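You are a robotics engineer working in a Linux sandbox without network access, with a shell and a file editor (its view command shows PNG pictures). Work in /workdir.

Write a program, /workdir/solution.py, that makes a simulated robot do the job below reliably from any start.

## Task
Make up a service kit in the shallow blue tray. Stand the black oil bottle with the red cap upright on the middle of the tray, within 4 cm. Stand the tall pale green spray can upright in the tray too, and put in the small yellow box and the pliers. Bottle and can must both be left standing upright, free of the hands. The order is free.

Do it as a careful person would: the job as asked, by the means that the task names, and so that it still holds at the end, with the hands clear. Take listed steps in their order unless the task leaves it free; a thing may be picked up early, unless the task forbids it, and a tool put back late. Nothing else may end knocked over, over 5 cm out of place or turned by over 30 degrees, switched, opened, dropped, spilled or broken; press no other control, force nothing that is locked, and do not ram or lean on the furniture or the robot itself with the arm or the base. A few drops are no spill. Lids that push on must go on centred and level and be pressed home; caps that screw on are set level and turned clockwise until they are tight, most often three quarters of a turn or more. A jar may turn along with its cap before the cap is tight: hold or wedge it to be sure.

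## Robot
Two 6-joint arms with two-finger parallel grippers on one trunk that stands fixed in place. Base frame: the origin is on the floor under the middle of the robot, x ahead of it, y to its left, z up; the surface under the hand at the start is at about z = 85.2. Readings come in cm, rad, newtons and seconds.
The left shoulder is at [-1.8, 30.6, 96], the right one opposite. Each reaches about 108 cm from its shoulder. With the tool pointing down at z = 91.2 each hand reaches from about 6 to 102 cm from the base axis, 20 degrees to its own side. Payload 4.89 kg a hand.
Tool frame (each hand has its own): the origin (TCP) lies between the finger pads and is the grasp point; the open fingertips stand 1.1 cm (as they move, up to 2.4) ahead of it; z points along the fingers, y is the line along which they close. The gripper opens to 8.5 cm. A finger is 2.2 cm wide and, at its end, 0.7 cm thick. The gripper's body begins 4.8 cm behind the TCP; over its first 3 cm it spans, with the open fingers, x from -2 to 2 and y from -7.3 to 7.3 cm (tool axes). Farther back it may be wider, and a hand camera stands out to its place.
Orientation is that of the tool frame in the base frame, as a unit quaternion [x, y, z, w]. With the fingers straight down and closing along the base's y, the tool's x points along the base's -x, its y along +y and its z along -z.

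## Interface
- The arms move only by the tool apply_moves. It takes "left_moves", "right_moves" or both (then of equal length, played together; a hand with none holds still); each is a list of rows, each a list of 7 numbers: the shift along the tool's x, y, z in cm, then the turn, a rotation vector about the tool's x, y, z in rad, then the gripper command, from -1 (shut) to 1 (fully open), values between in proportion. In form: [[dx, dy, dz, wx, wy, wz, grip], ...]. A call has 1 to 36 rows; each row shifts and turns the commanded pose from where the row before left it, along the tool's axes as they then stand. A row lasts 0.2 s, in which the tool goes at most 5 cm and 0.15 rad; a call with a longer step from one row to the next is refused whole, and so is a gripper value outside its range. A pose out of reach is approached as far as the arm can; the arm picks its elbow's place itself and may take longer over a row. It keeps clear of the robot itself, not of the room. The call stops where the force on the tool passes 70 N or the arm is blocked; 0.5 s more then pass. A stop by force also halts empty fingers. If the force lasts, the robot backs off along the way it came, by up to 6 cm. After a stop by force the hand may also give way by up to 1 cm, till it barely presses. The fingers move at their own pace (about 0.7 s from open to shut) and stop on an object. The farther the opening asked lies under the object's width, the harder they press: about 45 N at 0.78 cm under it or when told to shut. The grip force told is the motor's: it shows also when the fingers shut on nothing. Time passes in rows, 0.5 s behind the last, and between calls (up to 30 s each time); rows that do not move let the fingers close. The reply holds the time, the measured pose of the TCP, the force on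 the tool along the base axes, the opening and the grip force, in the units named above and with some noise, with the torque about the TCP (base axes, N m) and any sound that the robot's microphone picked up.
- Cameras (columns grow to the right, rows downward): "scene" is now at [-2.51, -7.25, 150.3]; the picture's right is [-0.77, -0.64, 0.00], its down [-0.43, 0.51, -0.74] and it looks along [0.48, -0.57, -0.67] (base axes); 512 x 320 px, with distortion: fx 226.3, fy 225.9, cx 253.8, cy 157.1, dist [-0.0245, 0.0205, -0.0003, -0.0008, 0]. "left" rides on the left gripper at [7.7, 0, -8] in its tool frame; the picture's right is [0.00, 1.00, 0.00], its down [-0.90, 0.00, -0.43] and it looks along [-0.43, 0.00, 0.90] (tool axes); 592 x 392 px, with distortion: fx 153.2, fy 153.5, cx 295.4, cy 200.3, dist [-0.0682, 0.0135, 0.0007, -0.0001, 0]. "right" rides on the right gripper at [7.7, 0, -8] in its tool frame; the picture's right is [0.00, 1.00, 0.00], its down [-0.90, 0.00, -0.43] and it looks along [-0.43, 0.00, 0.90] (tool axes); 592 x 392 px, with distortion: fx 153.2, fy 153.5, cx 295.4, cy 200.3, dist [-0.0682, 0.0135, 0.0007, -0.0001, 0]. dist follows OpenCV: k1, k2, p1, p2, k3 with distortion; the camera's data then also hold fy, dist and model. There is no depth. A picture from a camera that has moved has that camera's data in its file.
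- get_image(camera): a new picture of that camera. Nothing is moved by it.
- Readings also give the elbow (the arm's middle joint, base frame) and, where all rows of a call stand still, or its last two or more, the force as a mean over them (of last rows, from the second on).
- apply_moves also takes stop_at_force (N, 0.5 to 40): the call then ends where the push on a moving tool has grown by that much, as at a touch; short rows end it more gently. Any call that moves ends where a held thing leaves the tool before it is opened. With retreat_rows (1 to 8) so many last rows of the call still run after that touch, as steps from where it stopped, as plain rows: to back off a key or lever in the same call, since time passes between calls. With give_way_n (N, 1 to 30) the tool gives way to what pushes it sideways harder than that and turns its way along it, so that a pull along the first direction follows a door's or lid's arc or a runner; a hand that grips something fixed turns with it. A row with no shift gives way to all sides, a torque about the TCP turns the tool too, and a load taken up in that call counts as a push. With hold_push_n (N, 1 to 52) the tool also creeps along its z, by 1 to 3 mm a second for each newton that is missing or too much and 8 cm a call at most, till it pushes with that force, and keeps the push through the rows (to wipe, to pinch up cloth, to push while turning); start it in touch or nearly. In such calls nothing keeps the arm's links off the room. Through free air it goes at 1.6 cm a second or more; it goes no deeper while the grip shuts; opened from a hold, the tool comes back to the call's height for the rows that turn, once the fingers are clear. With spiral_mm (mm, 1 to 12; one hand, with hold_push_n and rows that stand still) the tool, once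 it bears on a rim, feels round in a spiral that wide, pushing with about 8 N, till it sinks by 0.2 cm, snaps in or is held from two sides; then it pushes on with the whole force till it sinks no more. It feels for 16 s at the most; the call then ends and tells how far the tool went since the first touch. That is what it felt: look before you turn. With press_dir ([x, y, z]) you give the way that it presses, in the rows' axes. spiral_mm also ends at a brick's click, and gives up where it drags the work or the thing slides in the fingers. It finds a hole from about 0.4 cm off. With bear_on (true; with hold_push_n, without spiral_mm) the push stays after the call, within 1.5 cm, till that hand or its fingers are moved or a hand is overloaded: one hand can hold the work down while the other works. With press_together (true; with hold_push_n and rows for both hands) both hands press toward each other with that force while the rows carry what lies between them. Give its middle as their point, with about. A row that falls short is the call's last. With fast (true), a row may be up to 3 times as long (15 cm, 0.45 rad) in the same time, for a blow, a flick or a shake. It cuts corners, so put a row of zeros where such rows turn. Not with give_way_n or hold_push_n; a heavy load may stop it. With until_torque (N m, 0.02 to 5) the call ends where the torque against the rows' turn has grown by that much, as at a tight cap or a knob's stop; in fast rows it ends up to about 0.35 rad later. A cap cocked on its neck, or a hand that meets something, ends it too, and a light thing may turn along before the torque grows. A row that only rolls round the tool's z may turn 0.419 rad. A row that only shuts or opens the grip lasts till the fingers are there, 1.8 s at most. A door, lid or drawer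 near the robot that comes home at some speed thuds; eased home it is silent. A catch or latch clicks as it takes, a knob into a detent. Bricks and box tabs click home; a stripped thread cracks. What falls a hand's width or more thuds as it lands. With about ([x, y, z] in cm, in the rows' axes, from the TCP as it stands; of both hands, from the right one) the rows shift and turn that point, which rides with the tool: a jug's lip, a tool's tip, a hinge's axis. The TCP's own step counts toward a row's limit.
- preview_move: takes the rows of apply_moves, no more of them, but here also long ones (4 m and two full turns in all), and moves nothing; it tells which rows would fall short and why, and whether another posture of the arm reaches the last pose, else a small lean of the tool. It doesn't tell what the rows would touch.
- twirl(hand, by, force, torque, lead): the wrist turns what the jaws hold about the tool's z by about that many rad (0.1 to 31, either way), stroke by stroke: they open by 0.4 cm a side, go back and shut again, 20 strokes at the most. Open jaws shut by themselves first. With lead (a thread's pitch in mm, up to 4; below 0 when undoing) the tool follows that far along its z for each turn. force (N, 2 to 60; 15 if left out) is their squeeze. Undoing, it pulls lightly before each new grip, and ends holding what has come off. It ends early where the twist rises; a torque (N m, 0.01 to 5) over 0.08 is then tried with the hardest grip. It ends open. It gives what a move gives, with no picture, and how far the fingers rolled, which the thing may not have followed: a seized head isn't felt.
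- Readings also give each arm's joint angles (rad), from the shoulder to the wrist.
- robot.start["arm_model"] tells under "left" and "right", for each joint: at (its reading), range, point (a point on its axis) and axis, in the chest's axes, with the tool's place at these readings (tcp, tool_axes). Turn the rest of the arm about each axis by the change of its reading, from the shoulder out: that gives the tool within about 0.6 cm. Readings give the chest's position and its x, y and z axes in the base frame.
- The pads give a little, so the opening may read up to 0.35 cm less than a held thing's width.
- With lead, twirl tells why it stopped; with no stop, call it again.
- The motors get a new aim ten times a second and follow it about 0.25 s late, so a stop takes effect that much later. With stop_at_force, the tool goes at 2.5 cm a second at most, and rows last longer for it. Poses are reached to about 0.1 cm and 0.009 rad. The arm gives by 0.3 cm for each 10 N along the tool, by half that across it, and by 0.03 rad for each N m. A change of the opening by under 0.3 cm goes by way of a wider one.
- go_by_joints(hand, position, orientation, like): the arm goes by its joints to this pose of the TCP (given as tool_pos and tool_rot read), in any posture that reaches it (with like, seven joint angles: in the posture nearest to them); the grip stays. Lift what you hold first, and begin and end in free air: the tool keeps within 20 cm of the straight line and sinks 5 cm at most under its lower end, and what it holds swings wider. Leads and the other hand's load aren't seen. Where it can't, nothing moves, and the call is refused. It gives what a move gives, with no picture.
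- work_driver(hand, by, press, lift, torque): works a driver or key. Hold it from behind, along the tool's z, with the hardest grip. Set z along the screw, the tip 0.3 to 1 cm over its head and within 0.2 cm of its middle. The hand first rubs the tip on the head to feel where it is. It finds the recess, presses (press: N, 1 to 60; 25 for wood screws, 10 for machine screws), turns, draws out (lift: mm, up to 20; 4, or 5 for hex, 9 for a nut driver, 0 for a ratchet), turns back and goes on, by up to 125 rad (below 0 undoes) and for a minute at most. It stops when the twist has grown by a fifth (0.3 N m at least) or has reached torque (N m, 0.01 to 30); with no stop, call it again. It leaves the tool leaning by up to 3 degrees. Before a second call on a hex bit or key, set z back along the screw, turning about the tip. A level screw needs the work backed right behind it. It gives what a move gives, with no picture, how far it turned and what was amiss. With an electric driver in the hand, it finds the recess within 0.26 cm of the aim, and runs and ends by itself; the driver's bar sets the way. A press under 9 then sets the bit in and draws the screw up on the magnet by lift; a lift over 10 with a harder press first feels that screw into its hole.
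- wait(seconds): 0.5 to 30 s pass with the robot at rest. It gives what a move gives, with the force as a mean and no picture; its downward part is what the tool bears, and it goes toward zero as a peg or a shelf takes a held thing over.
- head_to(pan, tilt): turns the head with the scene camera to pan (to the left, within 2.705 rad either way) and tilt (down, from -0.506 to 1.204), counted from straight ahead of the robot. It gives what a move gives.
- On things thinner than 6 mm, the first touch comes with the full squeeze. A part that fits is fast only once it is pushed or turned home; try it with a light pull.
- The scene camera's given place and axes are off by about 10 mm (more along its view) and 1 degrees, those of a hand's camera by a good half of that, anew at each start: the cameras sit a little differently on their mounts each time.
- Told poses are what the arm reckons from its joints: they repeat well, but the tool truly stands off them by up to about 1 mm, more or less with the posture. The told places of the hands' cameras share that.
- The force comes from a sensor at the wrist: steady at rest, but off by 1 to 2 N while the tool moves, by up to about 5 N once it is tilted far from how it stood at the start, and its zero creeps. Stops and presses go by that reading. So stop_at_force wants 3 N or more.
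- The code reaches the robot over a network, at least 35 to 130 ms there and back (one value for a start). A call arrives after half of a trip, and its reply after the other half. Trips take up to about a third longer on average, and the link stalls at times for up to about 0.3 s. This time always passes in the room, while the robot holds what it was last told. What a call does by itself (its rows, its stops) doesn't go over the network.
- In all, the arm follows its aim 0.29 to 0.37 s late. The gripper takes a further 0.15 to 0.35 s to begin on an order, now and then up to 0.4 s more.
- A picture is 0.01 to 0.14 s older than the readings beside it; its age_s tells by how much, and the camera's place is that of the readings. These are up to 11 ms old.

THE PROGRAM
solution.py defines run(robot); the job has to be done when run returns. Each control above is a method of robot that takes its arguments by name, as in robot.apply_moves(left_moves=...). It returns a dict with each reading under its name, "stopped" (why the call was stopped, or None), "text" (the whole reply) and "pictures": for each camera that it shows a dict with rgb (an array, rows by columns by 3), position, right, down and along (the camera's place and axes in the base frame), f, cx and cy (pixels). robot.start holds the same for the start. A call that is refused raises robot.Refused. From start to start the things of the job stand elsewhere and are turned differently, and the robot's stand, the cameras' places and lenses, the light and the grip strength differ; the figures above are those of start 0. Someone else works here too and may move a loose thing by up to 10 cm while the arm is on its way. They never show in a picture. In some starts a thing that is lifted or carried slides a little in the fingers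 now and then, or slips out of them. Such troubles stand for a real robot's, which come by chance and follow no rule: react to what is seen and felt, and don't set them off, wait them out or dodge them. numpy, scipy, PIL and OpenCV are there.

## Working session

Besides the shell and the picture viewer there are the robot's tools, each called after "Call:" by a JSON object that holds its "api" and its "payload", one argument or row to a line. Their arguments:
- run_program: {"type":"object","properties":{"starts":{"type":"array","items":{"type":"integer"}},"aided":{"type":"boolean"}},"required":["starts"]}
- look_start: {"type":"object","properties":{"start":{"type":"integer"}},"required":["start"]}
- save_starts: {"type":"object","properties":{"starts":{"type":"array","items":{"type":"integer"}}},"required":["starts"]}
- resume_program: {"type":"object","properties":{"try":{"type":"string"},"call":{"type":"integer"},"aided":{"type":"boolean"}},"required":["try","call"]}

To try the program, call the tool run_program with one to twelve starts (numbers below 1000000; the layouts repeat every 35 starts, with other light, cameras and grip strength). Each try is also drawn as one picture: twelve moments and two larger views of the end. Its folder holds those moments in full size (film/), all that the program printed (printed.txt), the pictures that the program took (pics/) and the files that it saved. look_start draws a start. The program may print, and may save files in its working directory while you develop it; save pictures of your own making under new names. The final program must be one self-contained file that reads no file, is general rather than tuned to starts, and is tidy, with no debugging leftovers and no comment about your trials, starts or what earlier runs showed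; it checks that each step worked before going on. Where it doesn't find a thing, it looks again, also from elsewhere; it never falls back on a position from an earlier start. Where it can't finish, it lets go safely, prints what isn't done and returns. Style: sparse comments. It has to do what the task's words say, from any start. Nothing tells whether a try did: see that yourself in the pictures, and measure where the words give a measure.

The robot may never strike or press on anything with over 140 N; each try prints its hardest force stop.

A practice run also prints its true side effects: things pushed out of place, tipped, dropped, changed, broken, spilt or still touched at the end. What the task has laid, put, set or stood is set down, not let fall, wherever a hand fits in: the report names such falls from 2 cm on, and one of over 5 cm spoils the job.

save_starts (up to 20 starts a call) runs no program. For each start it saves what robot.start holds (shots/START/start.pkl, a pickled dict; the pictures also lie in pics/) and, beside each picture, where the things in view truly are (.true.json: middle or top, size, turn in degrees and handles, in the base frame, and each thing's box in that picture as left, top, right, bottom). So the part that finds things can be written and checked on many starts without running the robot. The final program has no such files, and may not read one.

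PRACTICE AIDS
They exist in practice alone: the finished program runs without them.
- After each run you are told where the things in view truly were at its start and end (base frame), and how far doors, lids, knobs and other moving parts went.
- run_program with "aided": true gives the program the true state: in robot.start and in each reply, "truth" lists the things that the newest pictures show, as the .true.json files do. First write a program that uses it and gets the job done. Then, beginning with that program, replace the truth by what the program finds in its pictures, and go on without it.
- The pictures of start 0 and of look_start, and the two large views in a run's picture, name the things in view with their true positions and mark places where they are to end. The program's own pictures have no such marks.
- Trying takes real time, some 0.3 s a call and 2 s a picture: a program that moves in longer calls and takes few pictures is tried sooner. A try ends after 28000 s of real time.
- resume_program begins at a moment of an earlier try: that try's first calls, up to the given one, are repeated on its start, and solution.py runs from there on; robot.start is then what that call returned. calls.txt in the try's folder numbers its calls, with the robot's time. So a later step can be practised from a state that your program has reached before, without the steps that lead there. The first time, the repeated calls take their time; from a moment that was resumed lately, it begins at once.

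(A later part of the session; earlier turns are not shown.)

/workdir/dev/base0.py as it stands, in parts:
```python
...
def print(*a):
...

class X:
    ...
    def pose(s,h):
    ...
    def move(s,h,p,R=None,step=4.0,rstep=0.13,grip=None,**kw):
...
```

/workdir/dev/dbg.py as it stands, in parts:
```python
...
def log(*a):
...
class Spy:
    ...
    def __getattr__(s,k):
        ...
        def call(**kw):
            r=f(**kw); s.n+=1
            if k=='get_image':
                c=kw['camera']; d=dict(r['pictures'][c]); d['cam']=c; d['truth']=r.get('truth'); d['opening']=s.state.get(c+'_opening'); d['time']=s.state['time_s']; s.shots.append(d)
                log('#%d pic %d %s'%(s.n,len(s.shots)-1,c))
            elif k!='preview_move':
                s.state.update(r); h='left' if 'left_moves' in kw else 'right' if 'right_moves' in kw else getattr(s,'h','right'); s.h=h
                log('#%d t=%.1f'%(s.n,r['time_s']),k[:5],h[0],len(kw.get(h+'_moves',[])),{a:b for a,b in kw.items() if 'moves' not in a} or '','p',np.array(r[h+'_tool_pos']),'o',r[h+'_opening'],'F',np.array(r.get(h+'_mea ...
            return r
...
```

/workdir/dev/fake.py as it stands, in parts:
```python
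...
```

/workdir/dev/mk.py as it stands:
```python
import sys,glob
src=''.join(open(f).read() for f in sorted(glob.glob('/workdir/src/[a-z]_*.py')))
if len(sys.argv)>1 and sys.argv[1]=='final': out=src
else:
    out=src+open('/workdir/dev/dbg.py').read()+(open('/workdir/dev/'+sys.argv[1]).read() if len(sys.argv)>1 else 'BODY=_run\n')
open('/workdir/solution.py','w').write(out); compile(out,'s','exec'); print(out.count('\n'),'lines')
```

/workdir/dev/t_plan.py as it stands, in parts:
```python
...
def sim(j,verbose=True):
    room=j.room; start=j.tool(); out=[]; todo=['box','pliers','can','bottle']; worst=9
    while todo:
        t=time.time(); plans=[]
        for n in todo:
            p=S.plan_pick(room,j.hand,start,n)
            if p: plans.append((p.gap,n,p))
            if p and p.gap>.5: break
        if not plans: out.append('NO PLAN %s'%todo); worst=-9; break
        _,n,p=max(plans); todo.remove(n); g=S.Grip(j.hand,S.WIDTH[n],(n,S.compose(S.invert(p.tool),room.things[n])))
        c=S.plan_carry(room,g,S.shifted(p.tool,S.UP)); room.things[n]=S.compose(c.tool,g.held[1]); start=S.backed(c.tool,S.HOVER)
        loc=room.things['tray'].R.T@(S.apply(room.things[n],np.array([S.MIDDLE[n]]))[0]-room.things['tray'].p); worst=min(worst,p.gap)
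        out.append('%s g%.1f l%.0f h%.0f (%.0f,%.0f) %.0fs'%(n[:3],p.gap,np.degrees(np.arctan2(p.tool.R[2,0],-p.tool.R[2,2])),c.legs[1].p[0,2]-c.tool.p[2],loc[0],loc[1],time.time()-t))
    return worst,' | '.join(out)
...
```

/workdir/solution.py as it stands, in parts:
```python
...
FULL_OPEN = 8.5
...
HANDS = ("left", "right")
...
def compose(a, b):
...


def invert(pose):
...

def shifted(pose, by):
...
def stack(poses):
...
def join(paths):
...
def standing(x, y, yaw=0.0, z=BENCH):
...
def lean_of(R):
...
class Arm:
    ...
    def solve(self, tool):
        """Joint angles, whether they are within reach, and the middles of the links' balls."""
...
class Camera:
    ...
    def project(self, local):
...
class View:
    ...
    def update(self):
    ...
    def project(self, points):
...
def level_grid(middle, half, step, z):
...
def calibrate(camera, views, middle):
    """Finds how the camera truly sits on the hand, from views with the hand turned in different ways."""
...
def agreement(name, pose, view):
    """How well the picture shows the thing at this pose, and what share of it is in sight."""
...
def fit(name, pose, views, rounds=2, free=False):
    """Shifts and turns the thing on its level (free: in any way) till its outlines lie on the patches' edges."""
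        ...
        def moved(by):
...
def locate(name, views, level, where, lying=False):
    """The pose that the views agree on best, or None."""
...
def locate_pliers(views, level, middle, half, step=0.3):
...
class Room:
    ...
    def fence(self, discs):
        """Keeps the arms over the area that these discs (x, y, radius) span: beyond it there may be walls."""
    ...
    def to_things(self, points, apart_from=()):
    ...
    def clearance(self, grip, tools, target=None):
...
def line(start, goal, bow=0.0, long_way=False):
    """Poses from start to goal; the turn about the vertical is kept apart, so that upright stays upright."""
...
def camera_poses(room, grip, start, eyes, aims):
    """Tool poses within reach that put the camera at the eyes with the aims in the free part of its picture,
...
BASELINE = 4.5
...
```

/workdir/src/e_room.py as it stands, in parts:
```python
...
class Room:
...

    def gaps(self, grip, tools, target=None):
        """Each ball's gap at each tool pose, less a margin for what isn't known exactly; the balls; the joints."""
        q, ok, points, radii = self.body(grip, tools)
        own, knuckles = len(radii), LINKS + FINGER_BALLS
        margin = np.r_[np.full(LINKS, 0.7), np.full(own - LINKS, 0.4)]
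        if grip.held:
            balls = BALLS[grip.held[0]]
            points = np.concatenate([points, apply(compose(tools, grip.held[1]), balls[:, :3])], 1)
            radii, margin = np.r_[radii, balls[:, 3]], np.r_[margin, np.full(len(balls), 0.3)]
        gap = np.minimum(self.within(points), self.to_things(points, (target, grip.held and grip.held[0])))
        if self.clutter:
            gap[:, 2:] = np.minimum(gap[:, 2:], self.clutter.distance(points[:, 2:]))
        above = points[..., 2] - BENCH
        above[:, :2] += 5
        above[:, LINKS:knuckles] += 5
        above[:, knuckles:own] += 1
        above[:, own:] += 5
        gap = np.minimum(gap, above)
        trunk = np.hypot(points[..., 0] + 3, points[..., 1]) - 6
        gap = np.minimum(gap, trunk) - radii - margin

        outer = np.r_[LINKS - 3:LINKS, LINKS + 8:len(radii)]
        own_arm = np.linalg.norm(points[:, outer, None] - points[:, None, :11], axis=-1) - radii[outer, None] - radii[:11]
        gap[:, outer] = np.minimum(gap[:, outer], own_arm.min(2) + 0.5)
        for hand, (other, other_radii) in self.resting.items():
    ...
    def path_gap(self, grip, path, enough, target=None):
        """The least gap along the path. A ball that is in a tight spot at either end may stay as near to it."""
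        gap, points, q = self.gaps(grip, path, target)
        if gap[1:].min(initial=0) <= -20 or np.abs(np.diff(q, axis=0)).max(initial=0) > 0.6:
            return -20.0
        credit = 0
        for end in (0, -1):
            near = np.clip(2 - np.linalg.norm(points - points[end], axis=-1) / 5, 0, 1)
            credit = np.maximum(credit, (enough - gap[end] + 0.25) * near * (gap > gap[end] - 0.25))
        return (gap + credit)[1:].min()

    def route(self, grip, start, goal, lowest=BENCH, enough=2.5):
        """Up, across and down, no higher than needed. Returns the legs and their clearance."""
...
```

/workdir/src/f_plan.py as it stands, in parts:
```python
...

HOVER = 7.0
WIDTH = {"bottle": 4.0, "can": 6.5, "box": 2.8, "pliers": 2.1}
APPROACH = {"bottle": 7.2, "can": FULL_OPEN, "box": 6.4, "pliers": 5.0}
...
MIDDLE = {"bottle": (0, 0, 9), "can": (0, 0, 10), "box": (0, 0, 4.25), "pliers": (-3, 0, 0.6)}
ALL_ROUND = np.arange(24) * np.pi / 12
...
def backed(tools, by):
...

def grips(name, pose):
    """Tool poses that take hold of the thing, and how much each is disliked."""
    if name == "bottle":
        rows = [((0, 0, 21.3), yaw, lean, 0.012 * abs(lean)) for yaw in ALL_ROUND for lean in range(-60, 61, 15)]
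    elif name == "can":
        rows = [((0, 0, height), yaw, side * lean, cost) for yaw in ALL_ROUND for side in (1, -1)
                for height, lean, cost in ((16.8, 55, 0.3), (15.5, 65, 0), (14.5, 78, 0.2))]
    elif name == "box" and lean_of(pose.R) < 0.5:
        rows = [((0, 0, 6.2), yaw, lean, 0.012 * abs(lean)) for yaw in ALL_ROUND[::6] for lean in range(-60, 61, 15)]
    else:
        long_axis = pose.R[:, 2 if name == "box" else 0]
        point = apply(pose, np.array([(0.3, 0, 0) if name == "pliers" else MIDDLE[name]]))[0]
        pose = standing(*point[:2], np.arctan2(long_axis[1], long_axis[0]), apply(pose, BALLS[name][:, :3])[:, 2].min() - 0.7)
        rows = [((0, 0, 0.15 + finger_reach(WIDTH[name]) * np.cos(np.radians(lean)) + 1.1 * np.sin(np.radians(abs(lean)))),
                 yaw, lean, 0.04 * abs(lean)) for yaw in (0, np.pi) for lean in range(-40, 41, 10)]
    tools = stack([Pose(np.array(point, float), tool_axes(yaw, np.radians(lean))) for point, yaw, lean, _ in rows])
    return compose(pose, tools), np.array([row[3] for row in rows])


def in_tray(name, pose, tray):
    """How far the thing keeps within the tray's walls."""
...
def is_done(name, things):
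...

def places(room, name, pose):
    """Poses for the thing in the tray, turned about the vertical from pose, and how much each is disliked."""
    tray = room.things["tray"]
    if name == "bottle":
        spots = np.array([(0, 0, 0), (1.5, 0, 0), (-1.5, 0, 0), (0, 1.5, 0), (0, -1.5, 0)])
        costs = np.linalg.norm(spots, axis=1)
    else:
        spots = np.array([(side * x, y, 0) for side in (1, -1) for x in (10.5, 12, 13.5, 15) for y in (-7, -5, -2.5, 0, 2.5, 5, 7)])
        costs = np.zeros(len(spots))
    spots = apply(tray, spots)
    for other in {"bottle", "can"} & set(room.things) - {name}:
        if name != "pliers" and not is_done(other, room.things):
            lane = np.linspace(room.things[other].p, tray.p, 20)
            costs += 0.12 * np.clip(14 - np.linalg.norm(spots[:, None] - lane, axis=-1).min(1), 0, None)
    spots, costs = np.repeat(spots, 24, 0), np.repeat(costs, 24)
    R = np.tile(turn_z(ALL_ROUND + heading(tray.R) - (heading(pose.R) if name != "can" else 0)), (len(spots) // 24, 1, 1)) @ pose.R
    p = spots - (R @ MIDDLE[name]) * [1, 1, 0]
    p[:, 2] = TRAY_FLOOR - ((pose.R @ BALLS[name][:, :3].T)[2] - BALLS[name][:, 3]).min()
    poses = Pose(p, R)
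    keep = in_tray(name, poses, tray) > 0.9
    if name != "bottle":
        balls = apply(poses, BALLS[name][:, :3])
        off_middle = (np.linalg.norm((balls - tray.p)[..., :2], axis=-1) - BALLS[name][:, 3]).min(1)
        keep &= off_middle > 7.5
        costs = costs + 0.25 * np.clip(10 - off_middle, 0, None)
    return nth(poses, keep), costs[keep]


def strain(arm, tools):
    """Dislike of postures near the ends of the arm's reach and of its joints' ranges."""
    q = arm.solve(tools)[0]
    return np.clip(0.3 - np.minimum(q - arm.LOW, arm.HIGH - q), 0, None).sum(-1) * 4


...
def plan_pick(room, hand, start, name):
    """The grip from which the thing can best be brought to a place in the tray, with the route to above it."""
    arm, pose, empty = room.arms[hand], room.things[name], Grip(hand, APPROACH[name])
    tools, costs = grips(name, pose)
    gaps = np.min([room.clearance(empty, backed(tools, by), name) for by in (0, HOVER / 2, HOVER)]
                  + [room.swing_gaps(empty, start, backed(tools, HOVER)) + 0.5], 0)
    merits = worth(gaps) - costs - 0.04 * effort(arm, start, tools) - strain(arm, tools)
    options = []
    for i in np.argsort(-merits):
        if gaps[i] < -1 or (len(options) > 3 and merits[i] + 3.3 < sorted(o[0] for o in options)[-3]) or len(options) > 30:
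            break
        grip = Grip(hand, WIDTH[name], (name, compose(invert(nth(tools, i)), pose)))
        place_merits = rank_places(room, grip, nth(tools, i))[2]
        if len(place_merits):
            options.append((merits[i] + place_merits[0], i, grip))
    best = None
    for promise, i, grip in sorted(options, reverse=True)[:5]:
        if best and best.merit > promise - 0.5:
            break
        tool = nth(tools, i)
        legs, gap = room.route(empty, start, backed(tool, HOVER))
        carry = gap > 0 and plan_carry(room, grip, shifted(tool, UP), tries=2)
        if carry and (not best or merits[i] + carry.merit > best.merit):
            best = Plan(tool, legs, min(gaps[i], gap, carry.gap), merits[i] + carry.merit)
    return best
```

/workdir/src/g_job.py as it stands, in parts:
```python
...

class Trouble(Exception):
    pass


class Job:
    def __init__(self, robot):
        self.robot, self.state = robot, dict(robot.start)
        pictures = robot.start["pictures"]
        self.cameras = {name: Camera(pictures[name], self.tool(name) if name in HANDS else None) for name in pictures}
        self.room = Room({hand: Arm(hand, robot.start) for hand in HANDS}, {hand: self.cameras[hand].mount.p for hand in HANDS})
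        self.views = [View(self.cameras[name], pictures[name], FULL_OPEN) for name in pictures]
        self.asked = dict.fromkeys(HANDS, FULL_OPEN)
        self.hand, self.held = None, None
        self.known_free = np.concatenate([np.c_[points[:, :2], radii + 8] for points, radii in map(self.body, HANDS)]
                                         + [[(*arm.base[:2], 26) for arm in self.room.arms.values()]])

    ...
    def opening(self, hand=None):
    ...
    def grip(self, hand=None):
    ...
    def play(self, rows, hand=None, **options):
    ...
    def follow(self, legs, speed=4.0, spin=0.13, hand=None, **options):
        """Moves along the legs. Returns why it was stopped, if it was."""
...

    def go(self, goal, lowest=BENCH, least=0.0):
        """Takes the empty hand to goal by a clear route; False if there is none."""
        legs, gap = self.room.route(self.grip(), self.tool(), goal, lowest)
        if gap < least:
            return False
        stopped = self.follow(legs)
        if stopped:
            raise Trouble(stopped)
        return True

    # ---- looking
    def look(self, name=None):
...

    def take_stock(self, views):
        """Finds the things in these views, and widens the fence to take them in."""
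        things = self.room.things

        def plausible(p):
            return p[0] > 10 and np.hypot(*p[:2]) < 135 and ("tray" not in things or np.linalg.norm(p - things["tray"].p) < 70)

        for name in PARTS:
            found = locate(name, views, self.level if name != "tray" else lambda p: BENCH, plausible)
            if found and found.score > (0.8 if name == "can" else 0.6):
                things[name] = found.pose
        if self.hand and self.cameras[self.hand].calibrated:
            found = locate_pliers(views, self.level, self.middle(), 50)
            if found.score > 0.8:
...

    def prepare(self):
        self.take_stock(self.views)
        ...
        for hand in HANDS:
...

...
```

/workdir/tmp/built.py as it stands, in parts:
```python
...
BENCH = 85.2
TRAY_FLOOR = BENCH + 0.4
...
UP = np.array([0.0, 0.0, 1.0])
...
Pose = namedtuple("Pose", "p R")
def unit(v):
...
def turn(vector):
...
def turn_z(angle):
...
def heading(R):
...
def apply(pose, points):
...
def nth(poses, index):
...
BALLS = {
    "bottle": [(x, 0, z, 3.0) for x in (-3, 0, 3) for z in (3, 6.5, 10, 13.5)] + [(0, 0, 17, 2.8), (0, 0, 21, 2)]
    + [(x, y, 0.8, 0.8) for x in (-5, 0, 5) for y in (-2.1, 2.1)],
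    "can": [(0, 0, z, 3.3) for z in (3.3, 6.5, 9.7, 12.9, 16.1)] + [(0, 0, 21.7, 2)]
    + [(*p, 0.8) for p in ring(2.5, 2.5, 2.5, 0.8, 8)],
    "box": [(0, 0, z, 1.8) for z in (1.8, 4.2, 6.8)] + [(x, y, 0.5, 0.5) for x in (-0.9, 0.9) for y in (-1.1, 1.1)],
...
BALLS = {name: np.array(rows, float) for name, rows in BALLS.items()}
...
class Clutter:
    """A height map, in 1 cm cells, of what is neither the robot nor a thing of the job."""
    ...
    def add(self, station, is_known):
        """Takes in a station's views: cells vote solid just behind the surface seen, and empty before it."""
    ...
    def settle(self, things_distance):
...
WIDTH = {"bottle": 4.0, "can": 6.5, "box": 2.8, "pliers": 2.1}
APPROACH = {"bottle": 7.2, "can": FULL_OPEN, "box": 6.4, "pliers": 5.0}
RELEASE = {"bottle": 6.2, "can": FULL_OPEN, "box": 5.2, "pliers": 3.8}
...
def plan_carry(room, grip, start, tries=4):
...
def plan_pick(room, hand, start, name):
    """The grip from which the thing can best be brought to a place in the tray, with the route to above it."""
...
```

View /workdir/v/lay.png

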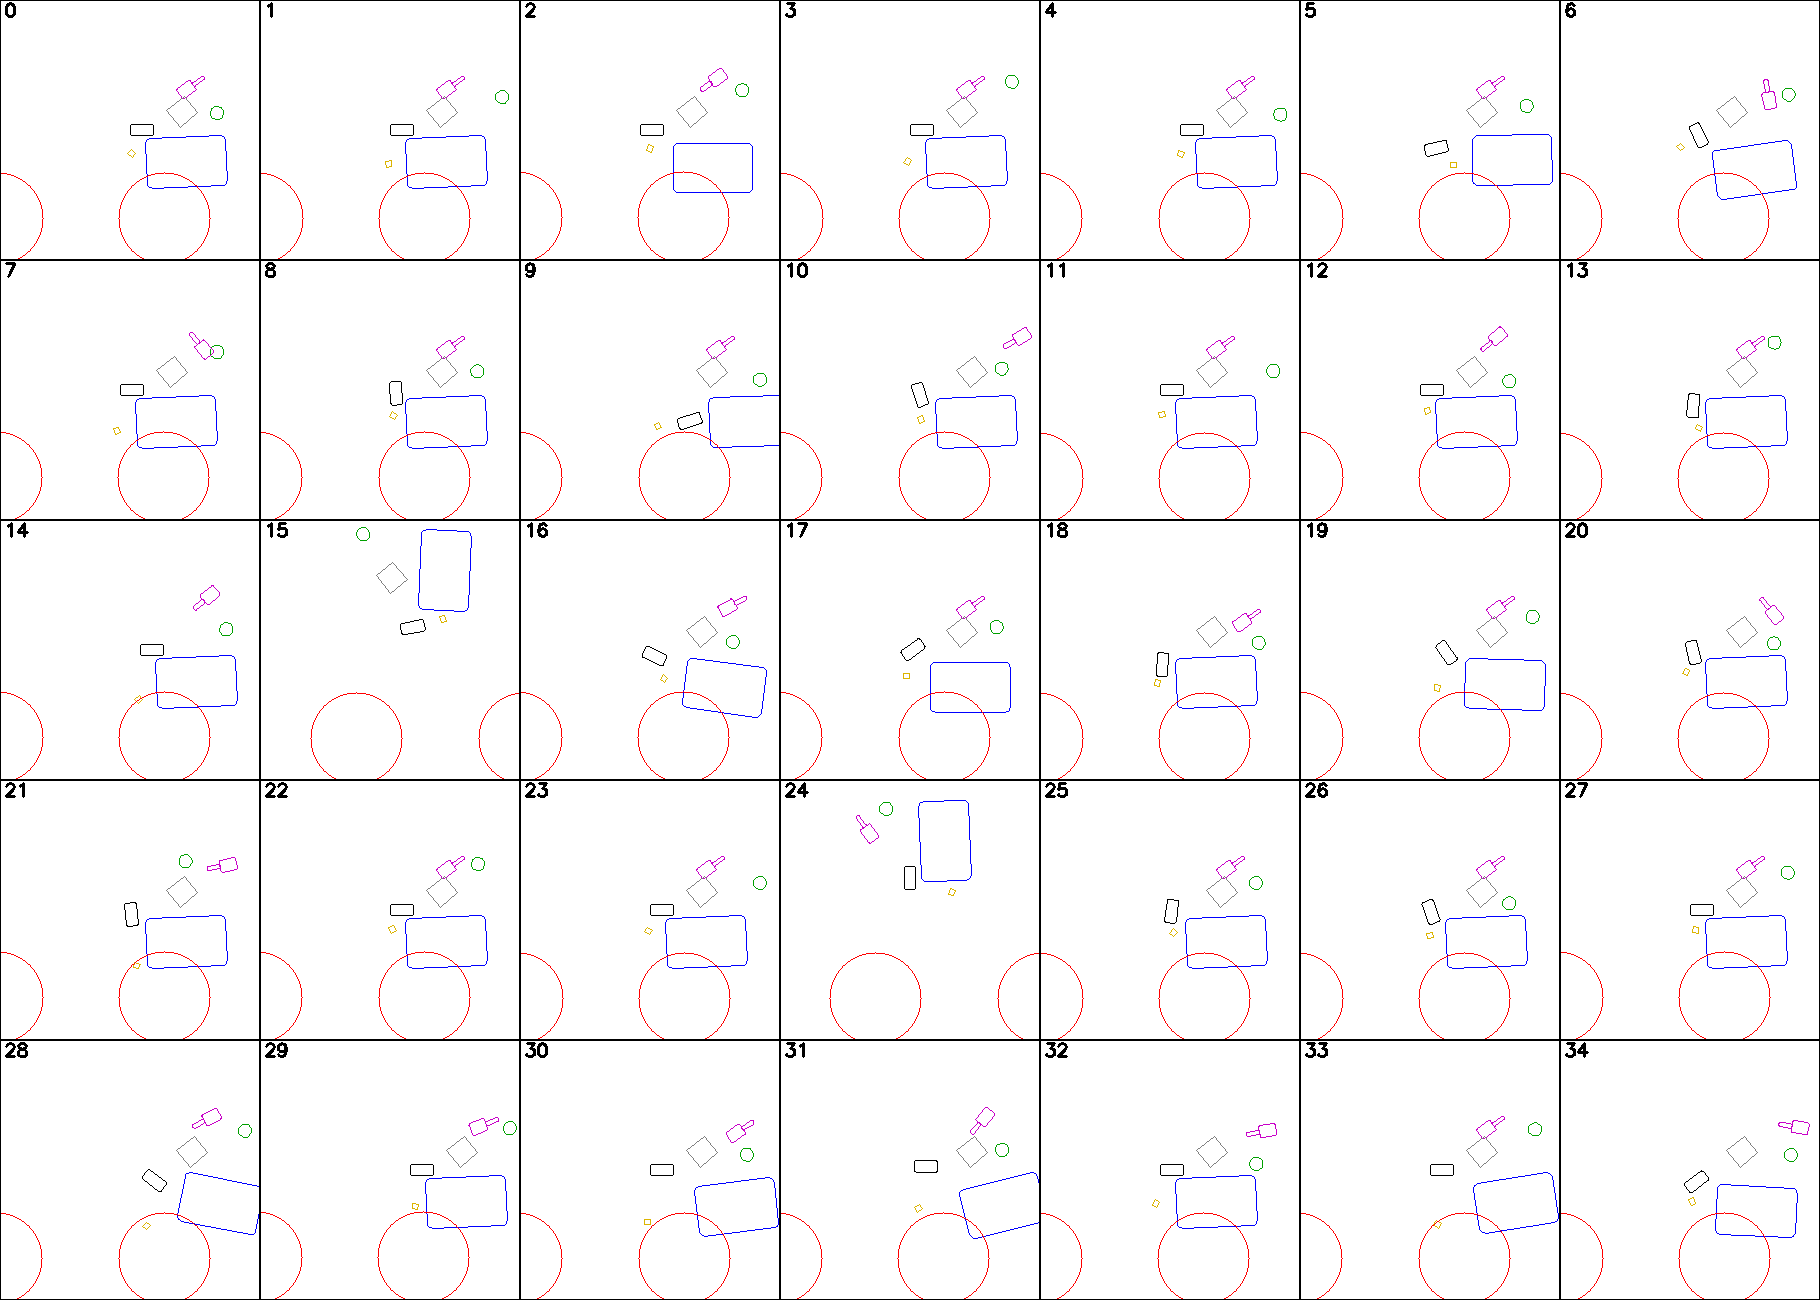

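```bash
cd /workdir && python - <<'E'
import re
def sub(f,a,b,n=1):
    s=open(f).read(); assert s.count(a)>=1,(f,a); open(f,'w').write(s.replace(a,b) if n==0 else s.replace(a,b,n))
f='src/f_plan.py'
s=open(f).read()
a=s.index('def places('); b=s.index('def strain(')
s=s[:a]+'''def at_rest(name, R):
    """The nearest orientation in which the thing may be set down."""
    axes = {"box": np.r_[R.T, -R.T], "pliers": np.array([R[:, 2], -R[:, 2]])}.get(name, R.T[2:])
    axis = axes[np.argmax(axes[:, 2])]
    return turn(unit(np.cross(axis, UP)) * np.arccos(np.clip(axis[2], -1, 1))) @ R


def in_the_way(room, name, spots):
    """Dislike of spots that things still to come will need: the flat pliers get the end that the bottle comes in by."""
    things, tray = room.things, room.things["tray"]
    to_come = [other for other in ORDER if other != name and other in things and not is_done(other, things)]
    side = np.sign((things["bottle"].p - tray.p) @ tray.R[:, 0]) if "bottle" in to_come else 0
    at_that_end = side * (spots - tray.p) @ tray.R[:, 0] > 0
    if name == "pliers":
        return 1.5 * ~at_that_end * bool({"box", "can"} & set(to_come))
    costs = 1.5 * at_that_end * ("pliers" in to_come)
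    for other in {"bottle", "can"} & set(to_come):
        lane = np.linspace(things[other].p, tray.p, 20)
        costs = costs + 0.15 * np.clip(14 - np.linalg.norm(spots[:, None] - lane, axis=-1).min(1), 0, None)
    return costs


def places(room, name, pose):
    """Poses for the thing in the tray, turned about the vertical from pose, and how much each is disliked."""
    tray, rest = room.things["tray"], at_rest(name, pose.R)
    if name == "bottle":
        spots = apply(tray, np.array([(0, 0, 0), (1.5, 0, 0), (-1.5, 0, 0), (0, 1.5, 0), (0, -1.5, 0)]))
        costs = np.linalg.norm(spots - tray.p, axis=1)
    else:
        spots = apply(tray, np.array([(side * x, y, 0) for side in (1, -1) for x in (10.5, 12, 13.5, 15)
                                      for y in (-7, -5, -2.5, 0, 2.5, 5, 7)]))
        costs = in_the_way(room, name, spots)
    spots, costs = np.repeat(spots, 24, 0), np.repeat(costs, 24)
    across = rest[:, np.argmin(np.abs(rest[2]) + [0, 0.1, 0.2])]
    R = np.tile(turn_z(ALL_ROUND + heading(tray.R) - np.arctan2(across[1], across[0])), (len(spots) // 24, 1, 1)) @ rest
    p = spots - (R @ MIDDLE[name]) * [1, 1, 0]
    p[:, 2] = TRAY_FLOOR - lowest_point(name, Pose(np.zeros(3), rest))
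    poses = Pose(p, R)
    keep = in_tray(name, poses, tray) > 0.9
    if name != "bottle":
        balls = apply(poses, BALLS[name][:, :3])
        off_middle = (np.linalg.norm((balls - tray.p)[..., :2], axis=-1) - BALLS[name][:, 3]).min(1)
        keep &= off_middle > 7.5
        costs = costs + 0.25 * np.clip(10 - off_middle, 0, None)
    return nth(poses, keep), costs[keep]


'''+s[b:]
s=s.replace('HOVER = 7.0\n','ORDER = ("pliers", "box", "can", "bottle")\nHOVER = 7.0\nABOVE_ALL = BENCH + 28\n')
s=s.replace('''def grips(name''','''def lowest_point(name, pose):
    return (apply(pose, BALLS[name][:, :3])[:, 2] - BALLS[name][:, 3]).min()


def grips(name''')
s=s.replace("apply(pose, BALLS[name][:, :3])[:, 2].min() - 0.7)","lowest_point(name, pose))")
s=s.replace('''        legs, gap = room.route(empty, start, backed(tool, HOVER))
''','''        near = np.linalg.norm(start.p - backed(tool, HOVER).p) < 8
        for lowest in (BENCH,) if near else (ABOVE_ALL, BENCH):
            legs, gap = room.route(empty, start, backed(tool, HOVER), lowest)
            if gap > 0.5:
                break
''')
open(f,'w').write(s)

f='src/e_room.py'
sub(f,'def gaps(self, grip, tools, target=None):','def gaps(self, grip, tools, target=None, may_rest=True):')
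sub(f,'above[:, own:] += 5','above[:, own:] += 5 if may_rest else 0.7')
sub(f,'gap, points, q = self.gaps(grip, path, target)','gap, points, q = self.gaps(grip, path, target, may_rest=False)')
sub('dev/t_plan.py',"todo=['box','pliers','can','bottle']","todo=list(S.ORDER)")
E
cd dev && (python t_plan.py $(seq 0 17) > ../tmp/p0.txt &  sleep 2; python t_plan.py $(seq 18 34) > ../tmp/p1.txt; wait); cat ../tmp/p0.txt ../tmp/p1.txt
```

```text
0 pli g1.1 l30 h9 (10,0) 1s | box g0.9 l45 h5 (15,5) 4s | can g1.1 l55 h6 (-12,-5) 3s | bot g1.2 l30 h6 (0,0) 1s
1 pli g1.3 l0 h9 (10,0) 1s | box g1.4 l45 h6 (-13,-5) 4s | can g0.9 l55 h12 (-14,2) 7s | bot g1.2 l30 h6 (0,0) 1s
2 pli g1.2 l20 h9 (10,-0) 1s | can g1.3 l-55 h6 (-12,-5) 6s | box g0.8 l-45 h6 (15,-5) 2s | bot g1.2 l30 h6 (0,0) 2s
3 pli g1.3 l0 h9 (10,0) 1s | box g1.4 l45 h7 (-13,-5) 4s | can g1.7 l55 h12 (-12,2) 8s | bot g1.2 l30 h6 (0,0) 1s
4 pli g1.3 l0 h9 (10,0) 1s | box g0.5 l0 h6 (15,-5) 4s | can g1.7 l-65 h6 (-12,-5) 3s | bot g1.2 l30 h6 (0,0) 2s
5 pli g1.2 l-10 h9 (-11,0) 1s | box g1.5 l45 h6 (12,-5) 3s | can g1.9 l-65 h6 (12,5) 5s | bot g1.9 l0 h6 (0,0) 1s
6 pli g0.9 l10 h6 (12,-0) 0s | box g0.8 l60 h7 (-12,-7) 12s | can g0.6 l-55 h12 (-14,-0) 6s | bot g1.2 l-30 h6 (0,-0) 1s
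7 box g1.0 l45 h6 (-13,-5) 10s | can g1.1 l55 h12 (-13,2) 11s | pli g1.2 l10 h9 (10,0) 0s | bot g1.2 l30 h6 (0,0) 1s
8 pli g1.2 l30 h9 (10,0) 1s | can g1.9 l55 h6 (-12,-5) 6s | bot g1.2 l30 h6 (0,0) 5s | box g1.2 l30 h6 (13,7) 3s
9 pli g1.2 l0 h9 (-10,0) 1s | box g1.0 l30 h6 (14,2) 5s | can g1.2 l55 h6 (12,-5) 4s | bot g1.9 l15 h6 (0,0) 0s
10 pli g2.5 l20 h16 (10,0) 2s | box g1.1 l45 h9 (-13,-3) 2s | can g2.1 l65 h12 (-12,5) 6s | bot g1.2 l30 h6 (0,0) 1s
11 pli g1.0 l0 h9 (10,0) 0s | box g1.1 l0 h6 (15,-5) 4s | can g1.0 l-65 h6 (-12,-5) 3s | bot g1.2 l30 h6 (0,0) 1s
12 pli g1.0 l20 h9 (10,0) 1s | box g1.1 l45 h6 (15,5) 3s | can g1.9 l65 h6 (-12,-5) 3s | bot g1.2 l30 h6 (0,0) 1s
13 pli g1.2 l-20 h9 (10,0) 1s | can g1.9 l-55 h6 (-12,-5) 2s | bot g1.9 l-30 h6 (-0,0) 1s | box g0.9 l-30 h5 (13,7) 3s
14 pli g0.9 l-10 h9 (12,-0) 0s | box g1.7 l45 h6 (-12,0) 4s | bot g1.2 l30 h6 (0,0) 5s | can g0.1 l55 h6 (-13,-7) 3s
15 pli g1.2 l0 h9 (10,-0) 0s | box g1.0 l30 h6 (13,-5) 2s | bot g1.2 l45 h6 (-0,0) 2s | can g-1.1 l-55 h6 (-10,-7) 2s
16 pli g1.1 l10 h12 (-11,0) 2s | box g0.5 l60 h7 (14,3) 4s | can g1.5 l55 h6 (12,-5) 5s | bot g1.9 l15 h6 (0,0) 1s
17 pli g1.2 l30 h9 (-10,-0) 1s | box g1.2 l45 h6 (-14,-7) 3s | can g1.2 l65 h6 (12,5) 3s | bot g1.2 l45 h6 (0,0) 1s
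18 pli g0.7 l40 h9 (10,0) 1s | can g1.4 l65 h6 (-12,-5) 8s | bot g1.2 l15 h6 (0,0) 5s | box g1.1 l15 h6 (13,7) 4s
19 pli g1.2 l0 h9 (-10,0) 1s | box g1.9 l45 h6 (12,-5) 3s | can g1.9 l-65 h6 (12,5) 2s | bot g1.2 l15 h6 (0,0) 1s
20 pli g1.0 l20 h9 (10,0) 1s | can g1.9 l-55 h6 (-12,-5) 9s | box g0.6 l-60 h9 (-12,7) 5s | bot g1.2 l30 h6 (0,0) 1s
21 box g1.0 l60 h6 (-13,-5) 2s | pli g1.2 l10 h9 (10,0) 1s | can g0.9 l55 h12 (-14,3) 7s | bot g1.2 l30 h6 (0,0) 1s
22 pli g1.3 l0 h9 (10,0) 1s | box g1.8 l45 h6 (-13,-5) 3s | can g1.7 l55 h12 (-12,2) 8s | bot g1.2 l30 h6 (0,0) 1s
23 pli g1.0 l0 h9 (10,0) 1s | box g1.1 l-15 h6 (15,-5) 4s | can g0.8 l-55 h6 (-12,-5) 3s | bot g1.2 l30 h6 (0,0) 1s
24 pli g0.8 l-20 h12 (12,-0) 3s | box g1.3 l15 h6 (-10,-7) 5s | can g1.4 l55 h12 (-12,0) 3s | bot g1.2 l-15 h6 (0,0) 0s
25 pli g1.2 l-20 h9 (10,0) 1s | box g0.7 l-30 h6 (13,7) 2s | can g1.9 l-55 h6 (-12,-5) 2s | bot g1.2 l30 h6 (0,0) 0s
26 pli g1.3 l20 h9 (10,0) 0s | box g0.6 l45 h12 (-13,-3) 4s | can g1.3 l65 h6 (-12,5) 4s | bot g1.2 l30 h6 (0,0) 1s
27 pli g1.3 l0 h9 (10,0) 1s | can g1.9 l-55 h6 (-12,-5) 4s | bot g1.2 l30 h6 (0,0) 3s | box g1.1 l0 h6 (15,-5) 3s
28 box g1.0 l45 h6 (12,5) 8s | pli g1.4 l0 h7 (-10,-0) 1s | can g1.9 l55 h6 (12,-5) 8s | bot g2.6 l0 h21 (0,0) 6s
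29 pli g1.2 l-10 h9 (10,0) 1s | box g1.0 l-30 h6 (-12,5) 2s | can g1.9 l-65 h6 (-12,-5) 3s | bot g1.2 l0 h6 (0,0) 1s
30 box g1.0 l30 h6 (12,-5) 4s | pli g1.2 l20 h9 (-11,-0) 1s | can g1.9 l-65 h6 (12,5) 5s | bot g1.2 l0 h6 (0,0) 1s
31 pli g0.9 l-10 h9 (11,0) 1s | box g1.9 l15 h6 (-13,2) 4s | can g1.9 l-65 h6 (-12,-5) 7s | bot g1.2 l0 h6 (0,0) 1s
32 box g1.0 l30 h6 (12,5) 3s | can g1.9 l65 h6 (-12,-5) 4s | bot g1.2 l30 h6 (0,0) 1s | pli g-0.1 l10 h21 (14,0) 4s
33 box g1.0 l15 h6 (12,-5) 6s | pli g1.2 l0 h9 (-10,0) 1s | can g1.9 l-65 h6 (12,5) 4s | bot g1.2 l0 h6 (0,0) 0s
34 can g1.1 l65 h6 (-12,-5) 5s | pli g1.5 l30 h6 (10,-0) 0s | bot g1.2 l45 h6 (0,0) 4s | box g1.1 l15 h6 (15,-5) 3s
```

```bash
cd /workdir && python - <<'E'
s=open('src/g_job.py').read()
a=s.index('    def prepare(self):')
head=s[:a]
head=head.replace('''    def go(self, goal, lowest=BENCH, least=0.0):
        """Takes the empty hand to goal by a clear route; False if there is none."""
        legs, gap = self.room.route(self.grip(), self.tool(), goal, lowest)
        if gap < least:
            return False
        stopped = self.follow(legs)
        if stopped:
            raise Trouble(stopped)
        return True
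''','''    def move(self, legs, **options):
        stopped = self.follow(legs, **options)
        if stopped:
            raise Trouble(stopped)

    def set_grip(self, opening):
        self.asked[self.hand] = opening
        self.play(np.zeros((3, 6)))
''')
a=head.index('    def take_stock')
head=head[:a]
body='''    def refence(self):
        discs = [self.known_free, np.reshape([(*pose.p[:2], 15) for pose in self.room.things.values()], (-1, 3))]
        if self.room.clutter:
            discs.append(np.c_[self.room.clutter.bench, np.full(len(self.room.clutter.bench), 5)])
        self.room.fence(np.concatenate(discs))

    def find(self, name, views, middle, reach, lying=False):
        if name == "pliers":
            return locate_pliers(views, self.level, middle, reach)
        return locate(name, views, self.level if name != "tray" else lambda p: BENCH,
                      lambda p: p[0] > 10 and np.linalg.norm((p - middle)[:2]) < reach, lying)

    def take_stock(self, views):
        things = self.room.things
        for name in PARTS:
            found = self.find(name, views, *((things["tray"].p, 70) if "tray" in things else (np.zeros(3), 135)))
            if found and found.score > SURE[name]:
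                things[name] = found.pose
        if self.hand and self.cameras[self.hand].calibrated:
            found = self.find("pliers", views, self.middle(), 50)
            if found.score > SURE["pliers"]:
                things["pliers"] = found.pose
        self.refence()

    def prepare(self):
        """Gets a first idea of where the work is, picks the nearer hand, and takes the other one out of its way."""
        self.take_stock(self.views)
        for pan in (0.0, -0.7, 0.7, -1.4, 1.4):
            if len(self.room.things) < 2:
                self.state.update(self.robot.head_to(pan=pan, tilt=0.75))
                self.views.append(self.look("scene"))
                self.take_stock(self.views)
        if not self.room.things:
            raise Trouble("none of the things is in sight")
        self.hand = min(HANDS, key=lambda hand: np.linalg.norm(self.room.arms[hand].base - self.middle()))
        for hand in HANDS:
            tool = self.tool(hand)
            self.follow([line(tool, shifted(tool, max(BENCH + 39 - tool.p[2], 0) * UP))], hand=hand)
        for hand in set(HANDS) - {self.hand}:
            arm = self.room.arms[hand]
            self.follow([line(self.tool(hand), Pose(arm.base + [36, 12, 28] * arm.mirror, self.tool(hand).R))], hand=hand)
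            self.room.resting[hand] = self.body(hand)

    def stereo_poses(self, tool):
        axes = tool.R @ self.cameras[self.hand].mount.R
        return [shifted(tool, -BASELINE * axes[..., 0]), shifted(tool, -BASELINE * axes[..., 1]), tool]

    def next_station(self, seen, focus, spread, stereo=False):
        """Goes to the clear place that adds most to what the views have shown around the focus points."""
        middle, camera = np.mean(focus, 0), self.cameras[self.hand]
        spots = np.concatenate([level_grid(middle, 54, 9, BENCH + height).reshape(-1, 3) for height in (0, 21)])
        weight = np.exp(-(np.linalg.norm((spots[:, None] - focus)[..., :2], axis=-1).min(1) / spread) ** 2)
        weight *= np.clip((spots[:, 0] - np.min(focus, 0)[0]) / 10 + 1, 0, 1)
        eyes = np.concatenate([level_grid(middle, 42, 7, BENCH + height).reshape(-1, 3) for height in (46, 52)])
        aims = np.concatenate([share * middle + (1 - share) * (eyes * [1, 1, 0] + BENCH * UP) for share in (0.2, 0.7)])
        tools, efforts = camera_poses(self.room, self.grip(), self.tool(), np.tile(eyes, (2, 1)), aims)

        def sight(poses):
            rays = spots - poses.p[:, None]
            x, y = np.moveaxis(camera.project(rays @ poses.R), -1, 0) / np.reshape(camera.rays.shape[1::-1], (2, 1, 1))
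            rays = unit(rays)
            return rays, np.clip((-rays[..., 2] - 0.4) * 4, 0, 1) * (np.abs(x - 0.5) < 0.42) * (y > 0.08) * (y < 0.62)

        rays, shown = sight(compose(tools, camera.mount))
        novelty, unlike = np.ones(shown.shape), np.ones(len(efforts))
        for view in seen:
            old_rays, old = sight(stack([view.pose]))
            novelty *= 1 - old * (0.3 + 0.7 * np.exp(-((rays - old_rays) ** 2).sum(-1) / 0.25))
            unlike = np.minimum(unlike, np.linalg.norm(tools.R[..., 1] - view.tool.R[:, 1], axis=1))
        gain = (shown * novelty) @ weight
        merit = gain / gain.max(initial=1e-9) + 0.3 * unlike * stereo - 0.02 * efforts
        for batch in np.array_split(np.argsort(-merit), 1 + len(merit) // 200):
            stops = self.stereo_poses(nth(tools, batch))[0 if stereo else 2:]
            for i in np.flatnonzero(np.min([self.room.clearance(self.grip(), poses) for poses in stops], 0) > 0.5)[:2]:
                legs, gap = self.room.route(self.grip(), self.tool(), nth(stops[0], i), BENCH + 34)
                if gap > 0.4:
                    self.move(legs)
                    views = [self.look()]
                    for poses in stops[1:]:
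                        self.move([line(self.tool(), nth(poses, i))])
                        views.append(self.look())
                    return views
        raise Trouble("no place to look from")

    def survey(self):
        """Looks the bench over from several sides: calibrates the camera, finds the things, maps the rest."""
        room, camera = self.room, self.cameras[self.hand]
        stations, mains = [], []
        while len(stations) < 5 or (len(room.things) < 5 and len(stations) < 9):
            focus = np.array([pose.p for pose in room.things.values()])
            stations.append(self.next_station(mains, focus, 22 if len(room.things) == 5 else 40, stereo=True))
            mains.append(stations[-1][-1])
            if len(stations) in (3, 5, 7):
                calibrate(camera, mains + [view for view in self.views if view.camera is camera], self.middle())
            self.take_stock(mains + [view for view in self.views if view.camera is camera or not camera.calibrated])
        clutter, arm = Clutter(self.middle()), room.arms[self.hand]
        for station in stations:
            for view in station[:-1]:
                view.update()
            links = np.r_[arm.solve(station[-1].tool)[2], [arm.base]][::2]
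            radii = np.r_[arm.RADII, 9][::2]
            clutter.add(station, lambda x: (room.to_things(x) < 2) | (np.linalg.norm(x[:, None] - links, axis=-1) < radii + 4).any(1)
                        | (np.linalg.norm(x - arm.base, axis=-1) < 15))
        clutter.settle(room.to_things)
        room.clutter = clutter
        self.refence()

    def search(self, names):
        """Looks for these things afresh, from more and more sides, till the views agree on where they are."""
        things, views, names = self.room.things, [], list(names)
        last = {name: things.get(name, things["tray"]).p for name in names}
        self.asked[self.hand] = FULL_OPEN
        while names and len(views) < 7:
            views += self.next_station(views, np.array([last[name] for name in names]), 10 + 3 * len(views))
            for name in names[:] if len(views) > 1 else ():
                found = self.find(name, views, last[name], 12 * len(views), lying=True)
                if found and found.score > SURE[name]:
                    things[name] = found.pose
                    names.remove(name)
        for name in set(names) - {"tray"}:
            things.pop(name, None)
        self.doubted.clear()
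        self.refence()

    def watch(self):
        """Takes a picture, and follows the things that it shows to have moved."""
        view, things = self.look(), self.room.things
        for name in (name for name in PARTS if name in things and not (self.held and name == self.held[0])):
            score, share = agreement(name, things[name], view)
            found = self.find(name, [view], things[name].p, 20, lying=True) if name == "tray" or score < 0.5 else None
            if found and np.linalg.norm(found.pose.p - things[name].p) > 1.5:
                new_score, new_share = agreement(name, found.pose, view)
                if new_share > 0.4 and new_score > max(0.6, score + (0.04 if name == "tray" else 0.2)):
                    things[name] = found.pose
                    self.doubted.add(name)
        return view

    # ---- picking up

    def check_ahead(self):
        view = self.watch()
        if self.doubted:
            raise Trouble(f"moved: {', '.join(sorted(self.doubted))}")
        return view

    def refit(self, name, view):
        """The thing's pose from close by."""
        old = self.room.things[name]
        if name == "pliers":
            pose, score = locate_pliers([view], self.level, old.p, 3)
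        else:
            pose = fit(name, old, [view], rounds=3)
            score = agreement(name, pose, view)[0]
        if name in ("bottle", "can") and lean_of(old.R) < 0.5:
            pose = Pose(pose.p, old.R)
        log("refit", name, score, pose.p - old.p, heading(pose.R @ old.R.T))
        if score < 0.55:
            self.doubted.add(name)
            raise Trouble(f"the {name} isn't where it was")
        self.room.things[name] = pose
        return compose(pose, invert(old))

    def reach_for(self, name, plan):
        """Goes to just short of the thing, looking on the way. Returns the pose in which to take hold."""
        for _ in range(3):
            self.asked[self.hand] = APPROACH[name]
            self.move(plan.legs[:2])
            down = plan.legs[2]
            for i in np.linspace(0, len(down.p) - 1, 2 + len(down.p) // 6).astype(int)[1:]:
                if len(down.p) > 3:
                    self.check_ahead()
                self.move([line(self.tool(), nth(down, i))], speed=2.5)
            change = self.refit(name, self.check_ahead())
            tool = compose(change, plan.tool)
            if np.linalg.norm(tool.p - plan.tool.p) < 1.0 and abs(heading(change.R)) < 0.15:
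                self.move([line(self.tool(), backed(tool, HOVER))], speed=1.5)
                return tool
            plan = plan_pick(self.room, self.hand, self.tool(), name)
            if not plan:
                break
        raise Trouble(f"no way to take hold of the {name}")

    def pick(self, name, plan):
        tool = self.reach_for(name, plan)
        try:
            self.move([line(self.tool(), backed(tool, HOVER / 2))], speed=1.0, stop_at_force=6)
            self.check_ahead()
            self.move([line(self.tool(), tool)], speed=1.0, stop_at_force=6)
            self.set_grip(0.0)
            log("grip", name, self.opening())
            if abs(self.opening() - WIDTH[name]) > 1.0:
                raise Trouble(f"the fingers missed the {name}")
        except Trouble:
            self.doubted.add(name)
            self.let_go(name)
            raise
        self.held = name, compose(invert(self.tool()), self.room.things[name])
        self.move([line(self.tool(), shifted(self.tool(), UP))], speed=0.5)

    def let_go(self, name):
        self.set_grip(max(RELEASE[name], self.asked[self.hand]))
        self.held = None
        self.follow([line(self.tool(), backed(self.tool(), HOVER))], speed=1.5)

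    # ---- setting down

    def check_hold(self):
        name = self.held[0]
        view = self.watch()
        self.room.things[name] = compose(self.tool(), self.held[1])
        if name != "pliers":
            log("hold", name, self.opening(), agreement(name, self.room.things[name], view))
        if self.opening() < WIDTH[name] - 1.0:
            self.held = None
            self.room.things[name] = standing(*self.room.things[name].p[:2])
            self.doubted.add(name)
            raise Trouble(f"the {name} slipped out")

    def place(self, name):
        self.check_hold()
        plan = plan_carry(self.room, self.grip(), self.tool())
        log("carry", plan.gap, plan.tool.p, plan.legs[1].p[0, 2] - plan.tool.p[2])
        for leg in plan.legs:
            self.move([leg], speed=2.5, spin=0.1)
            self.check_hold()
        stopped = self.follow([line(self.tool(), shifted(plan.tool, -1.5 * UP))], speed=0.25, stop_at_force=4)
        log("down", stopped, self.tool().p - plan.tool.p)
        self.room.things[name] = compose(plan.tool, self.held[1])
        self.let_go(name)
        self.watch()

    # ---- the whole

    def next_plan(self, names):
        options = []
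        for name in names:
            plan = plan_pick(self.room, self.hand, self.tool(), name)
            if plan:
                options.append((plan.gap, name, plan))
                if plan.gap > 0.5:
                    break
        log("options", [(n, round(g, 1), np.round(p.tool.R[:, 2], 1).tolist()) for g, n, p in options])
        if not options or max(options)[0] < -0.5:
            raise Trouble("no clear way to go on")
        return max(options)[1:]

    def undone(self):
        return [name for name in ORDER if not is_done(name, self.room.things)]

    def work(self):
        self.prepare()
        self.survey()
        for _ in range(16):
            try:
                log("things", {n: np.round([*p.p, heading(p.R), lean_of(p.R)], 2).tolist() for n, p in self.room.things.items()})
                if not self.undone():
                    self.search(self.room.things)
                    if not self.undone():
                        return
                if self.doubted or len(self.room.things) < 5:
                    self.search(self.doubted | set(ORDER) - set(self.room.things))
                if self.undone():
                    name, plan = self.next_plan([name for name in self.undone() if name in self.room.things])
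                    self.pick(name, plan)
                    self.place(name)
            except Trouble as trouble:
                log("TROUBLE", trouble)
                if self.held:
                    return


def run(robot):
    job = Job(robot)
    job.work()
    log("things", {n: np.round([*p.p, heading(p.R), lean_of(p.R)], 2).tolist() for n, p in job.room.things.items()})
    print("Not done:", job.undone())
'''
head=head.replace('''class Trouble''','''SURE = {"tray": 0.6, "bottle": 0.6, "can": 0.8, "box": 0.6, "pliers": 0.8}


class Trouble''').replace("self.hand, self.held = None, None","self.hand, self.held, self.doubted = None, None, set()")
open('src/g_job.py','w').write(head+body)
d=open('dev/dbg.py').read()
d=d.replace("log('#%d pic %d %s'%(s.n,len(s.shots)-1,c))","""d['tool']=(s.state.get(c+'_tool_pos'),s.state.get(c+'_tool_rot')); ch=[]
                for t in r.get('truth') or []:
                    k=t['name']; v=np.array(t.get('centre') or t.get('top') or [0,0,0]); o=s.last.get(k)
                    if o is None or np.abs(o-v).max()>.15: ch.append('%s %s %s'%(k.split()[-1],v.tolist(),t.get('yaw','')))
                    s.last[k]=v
                log('#%d pic %d %s'%(s.n,len(s.shots)-1,c),'; '.join(ch))""").replace("s.n=0","s.n=0; s.last={}")
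open('dev/dbg.py','w').write(d)
E
python dev/mk.py && python -m pyflakes solution.py 2>/dev/null | head
```

```text
1401 lines
```

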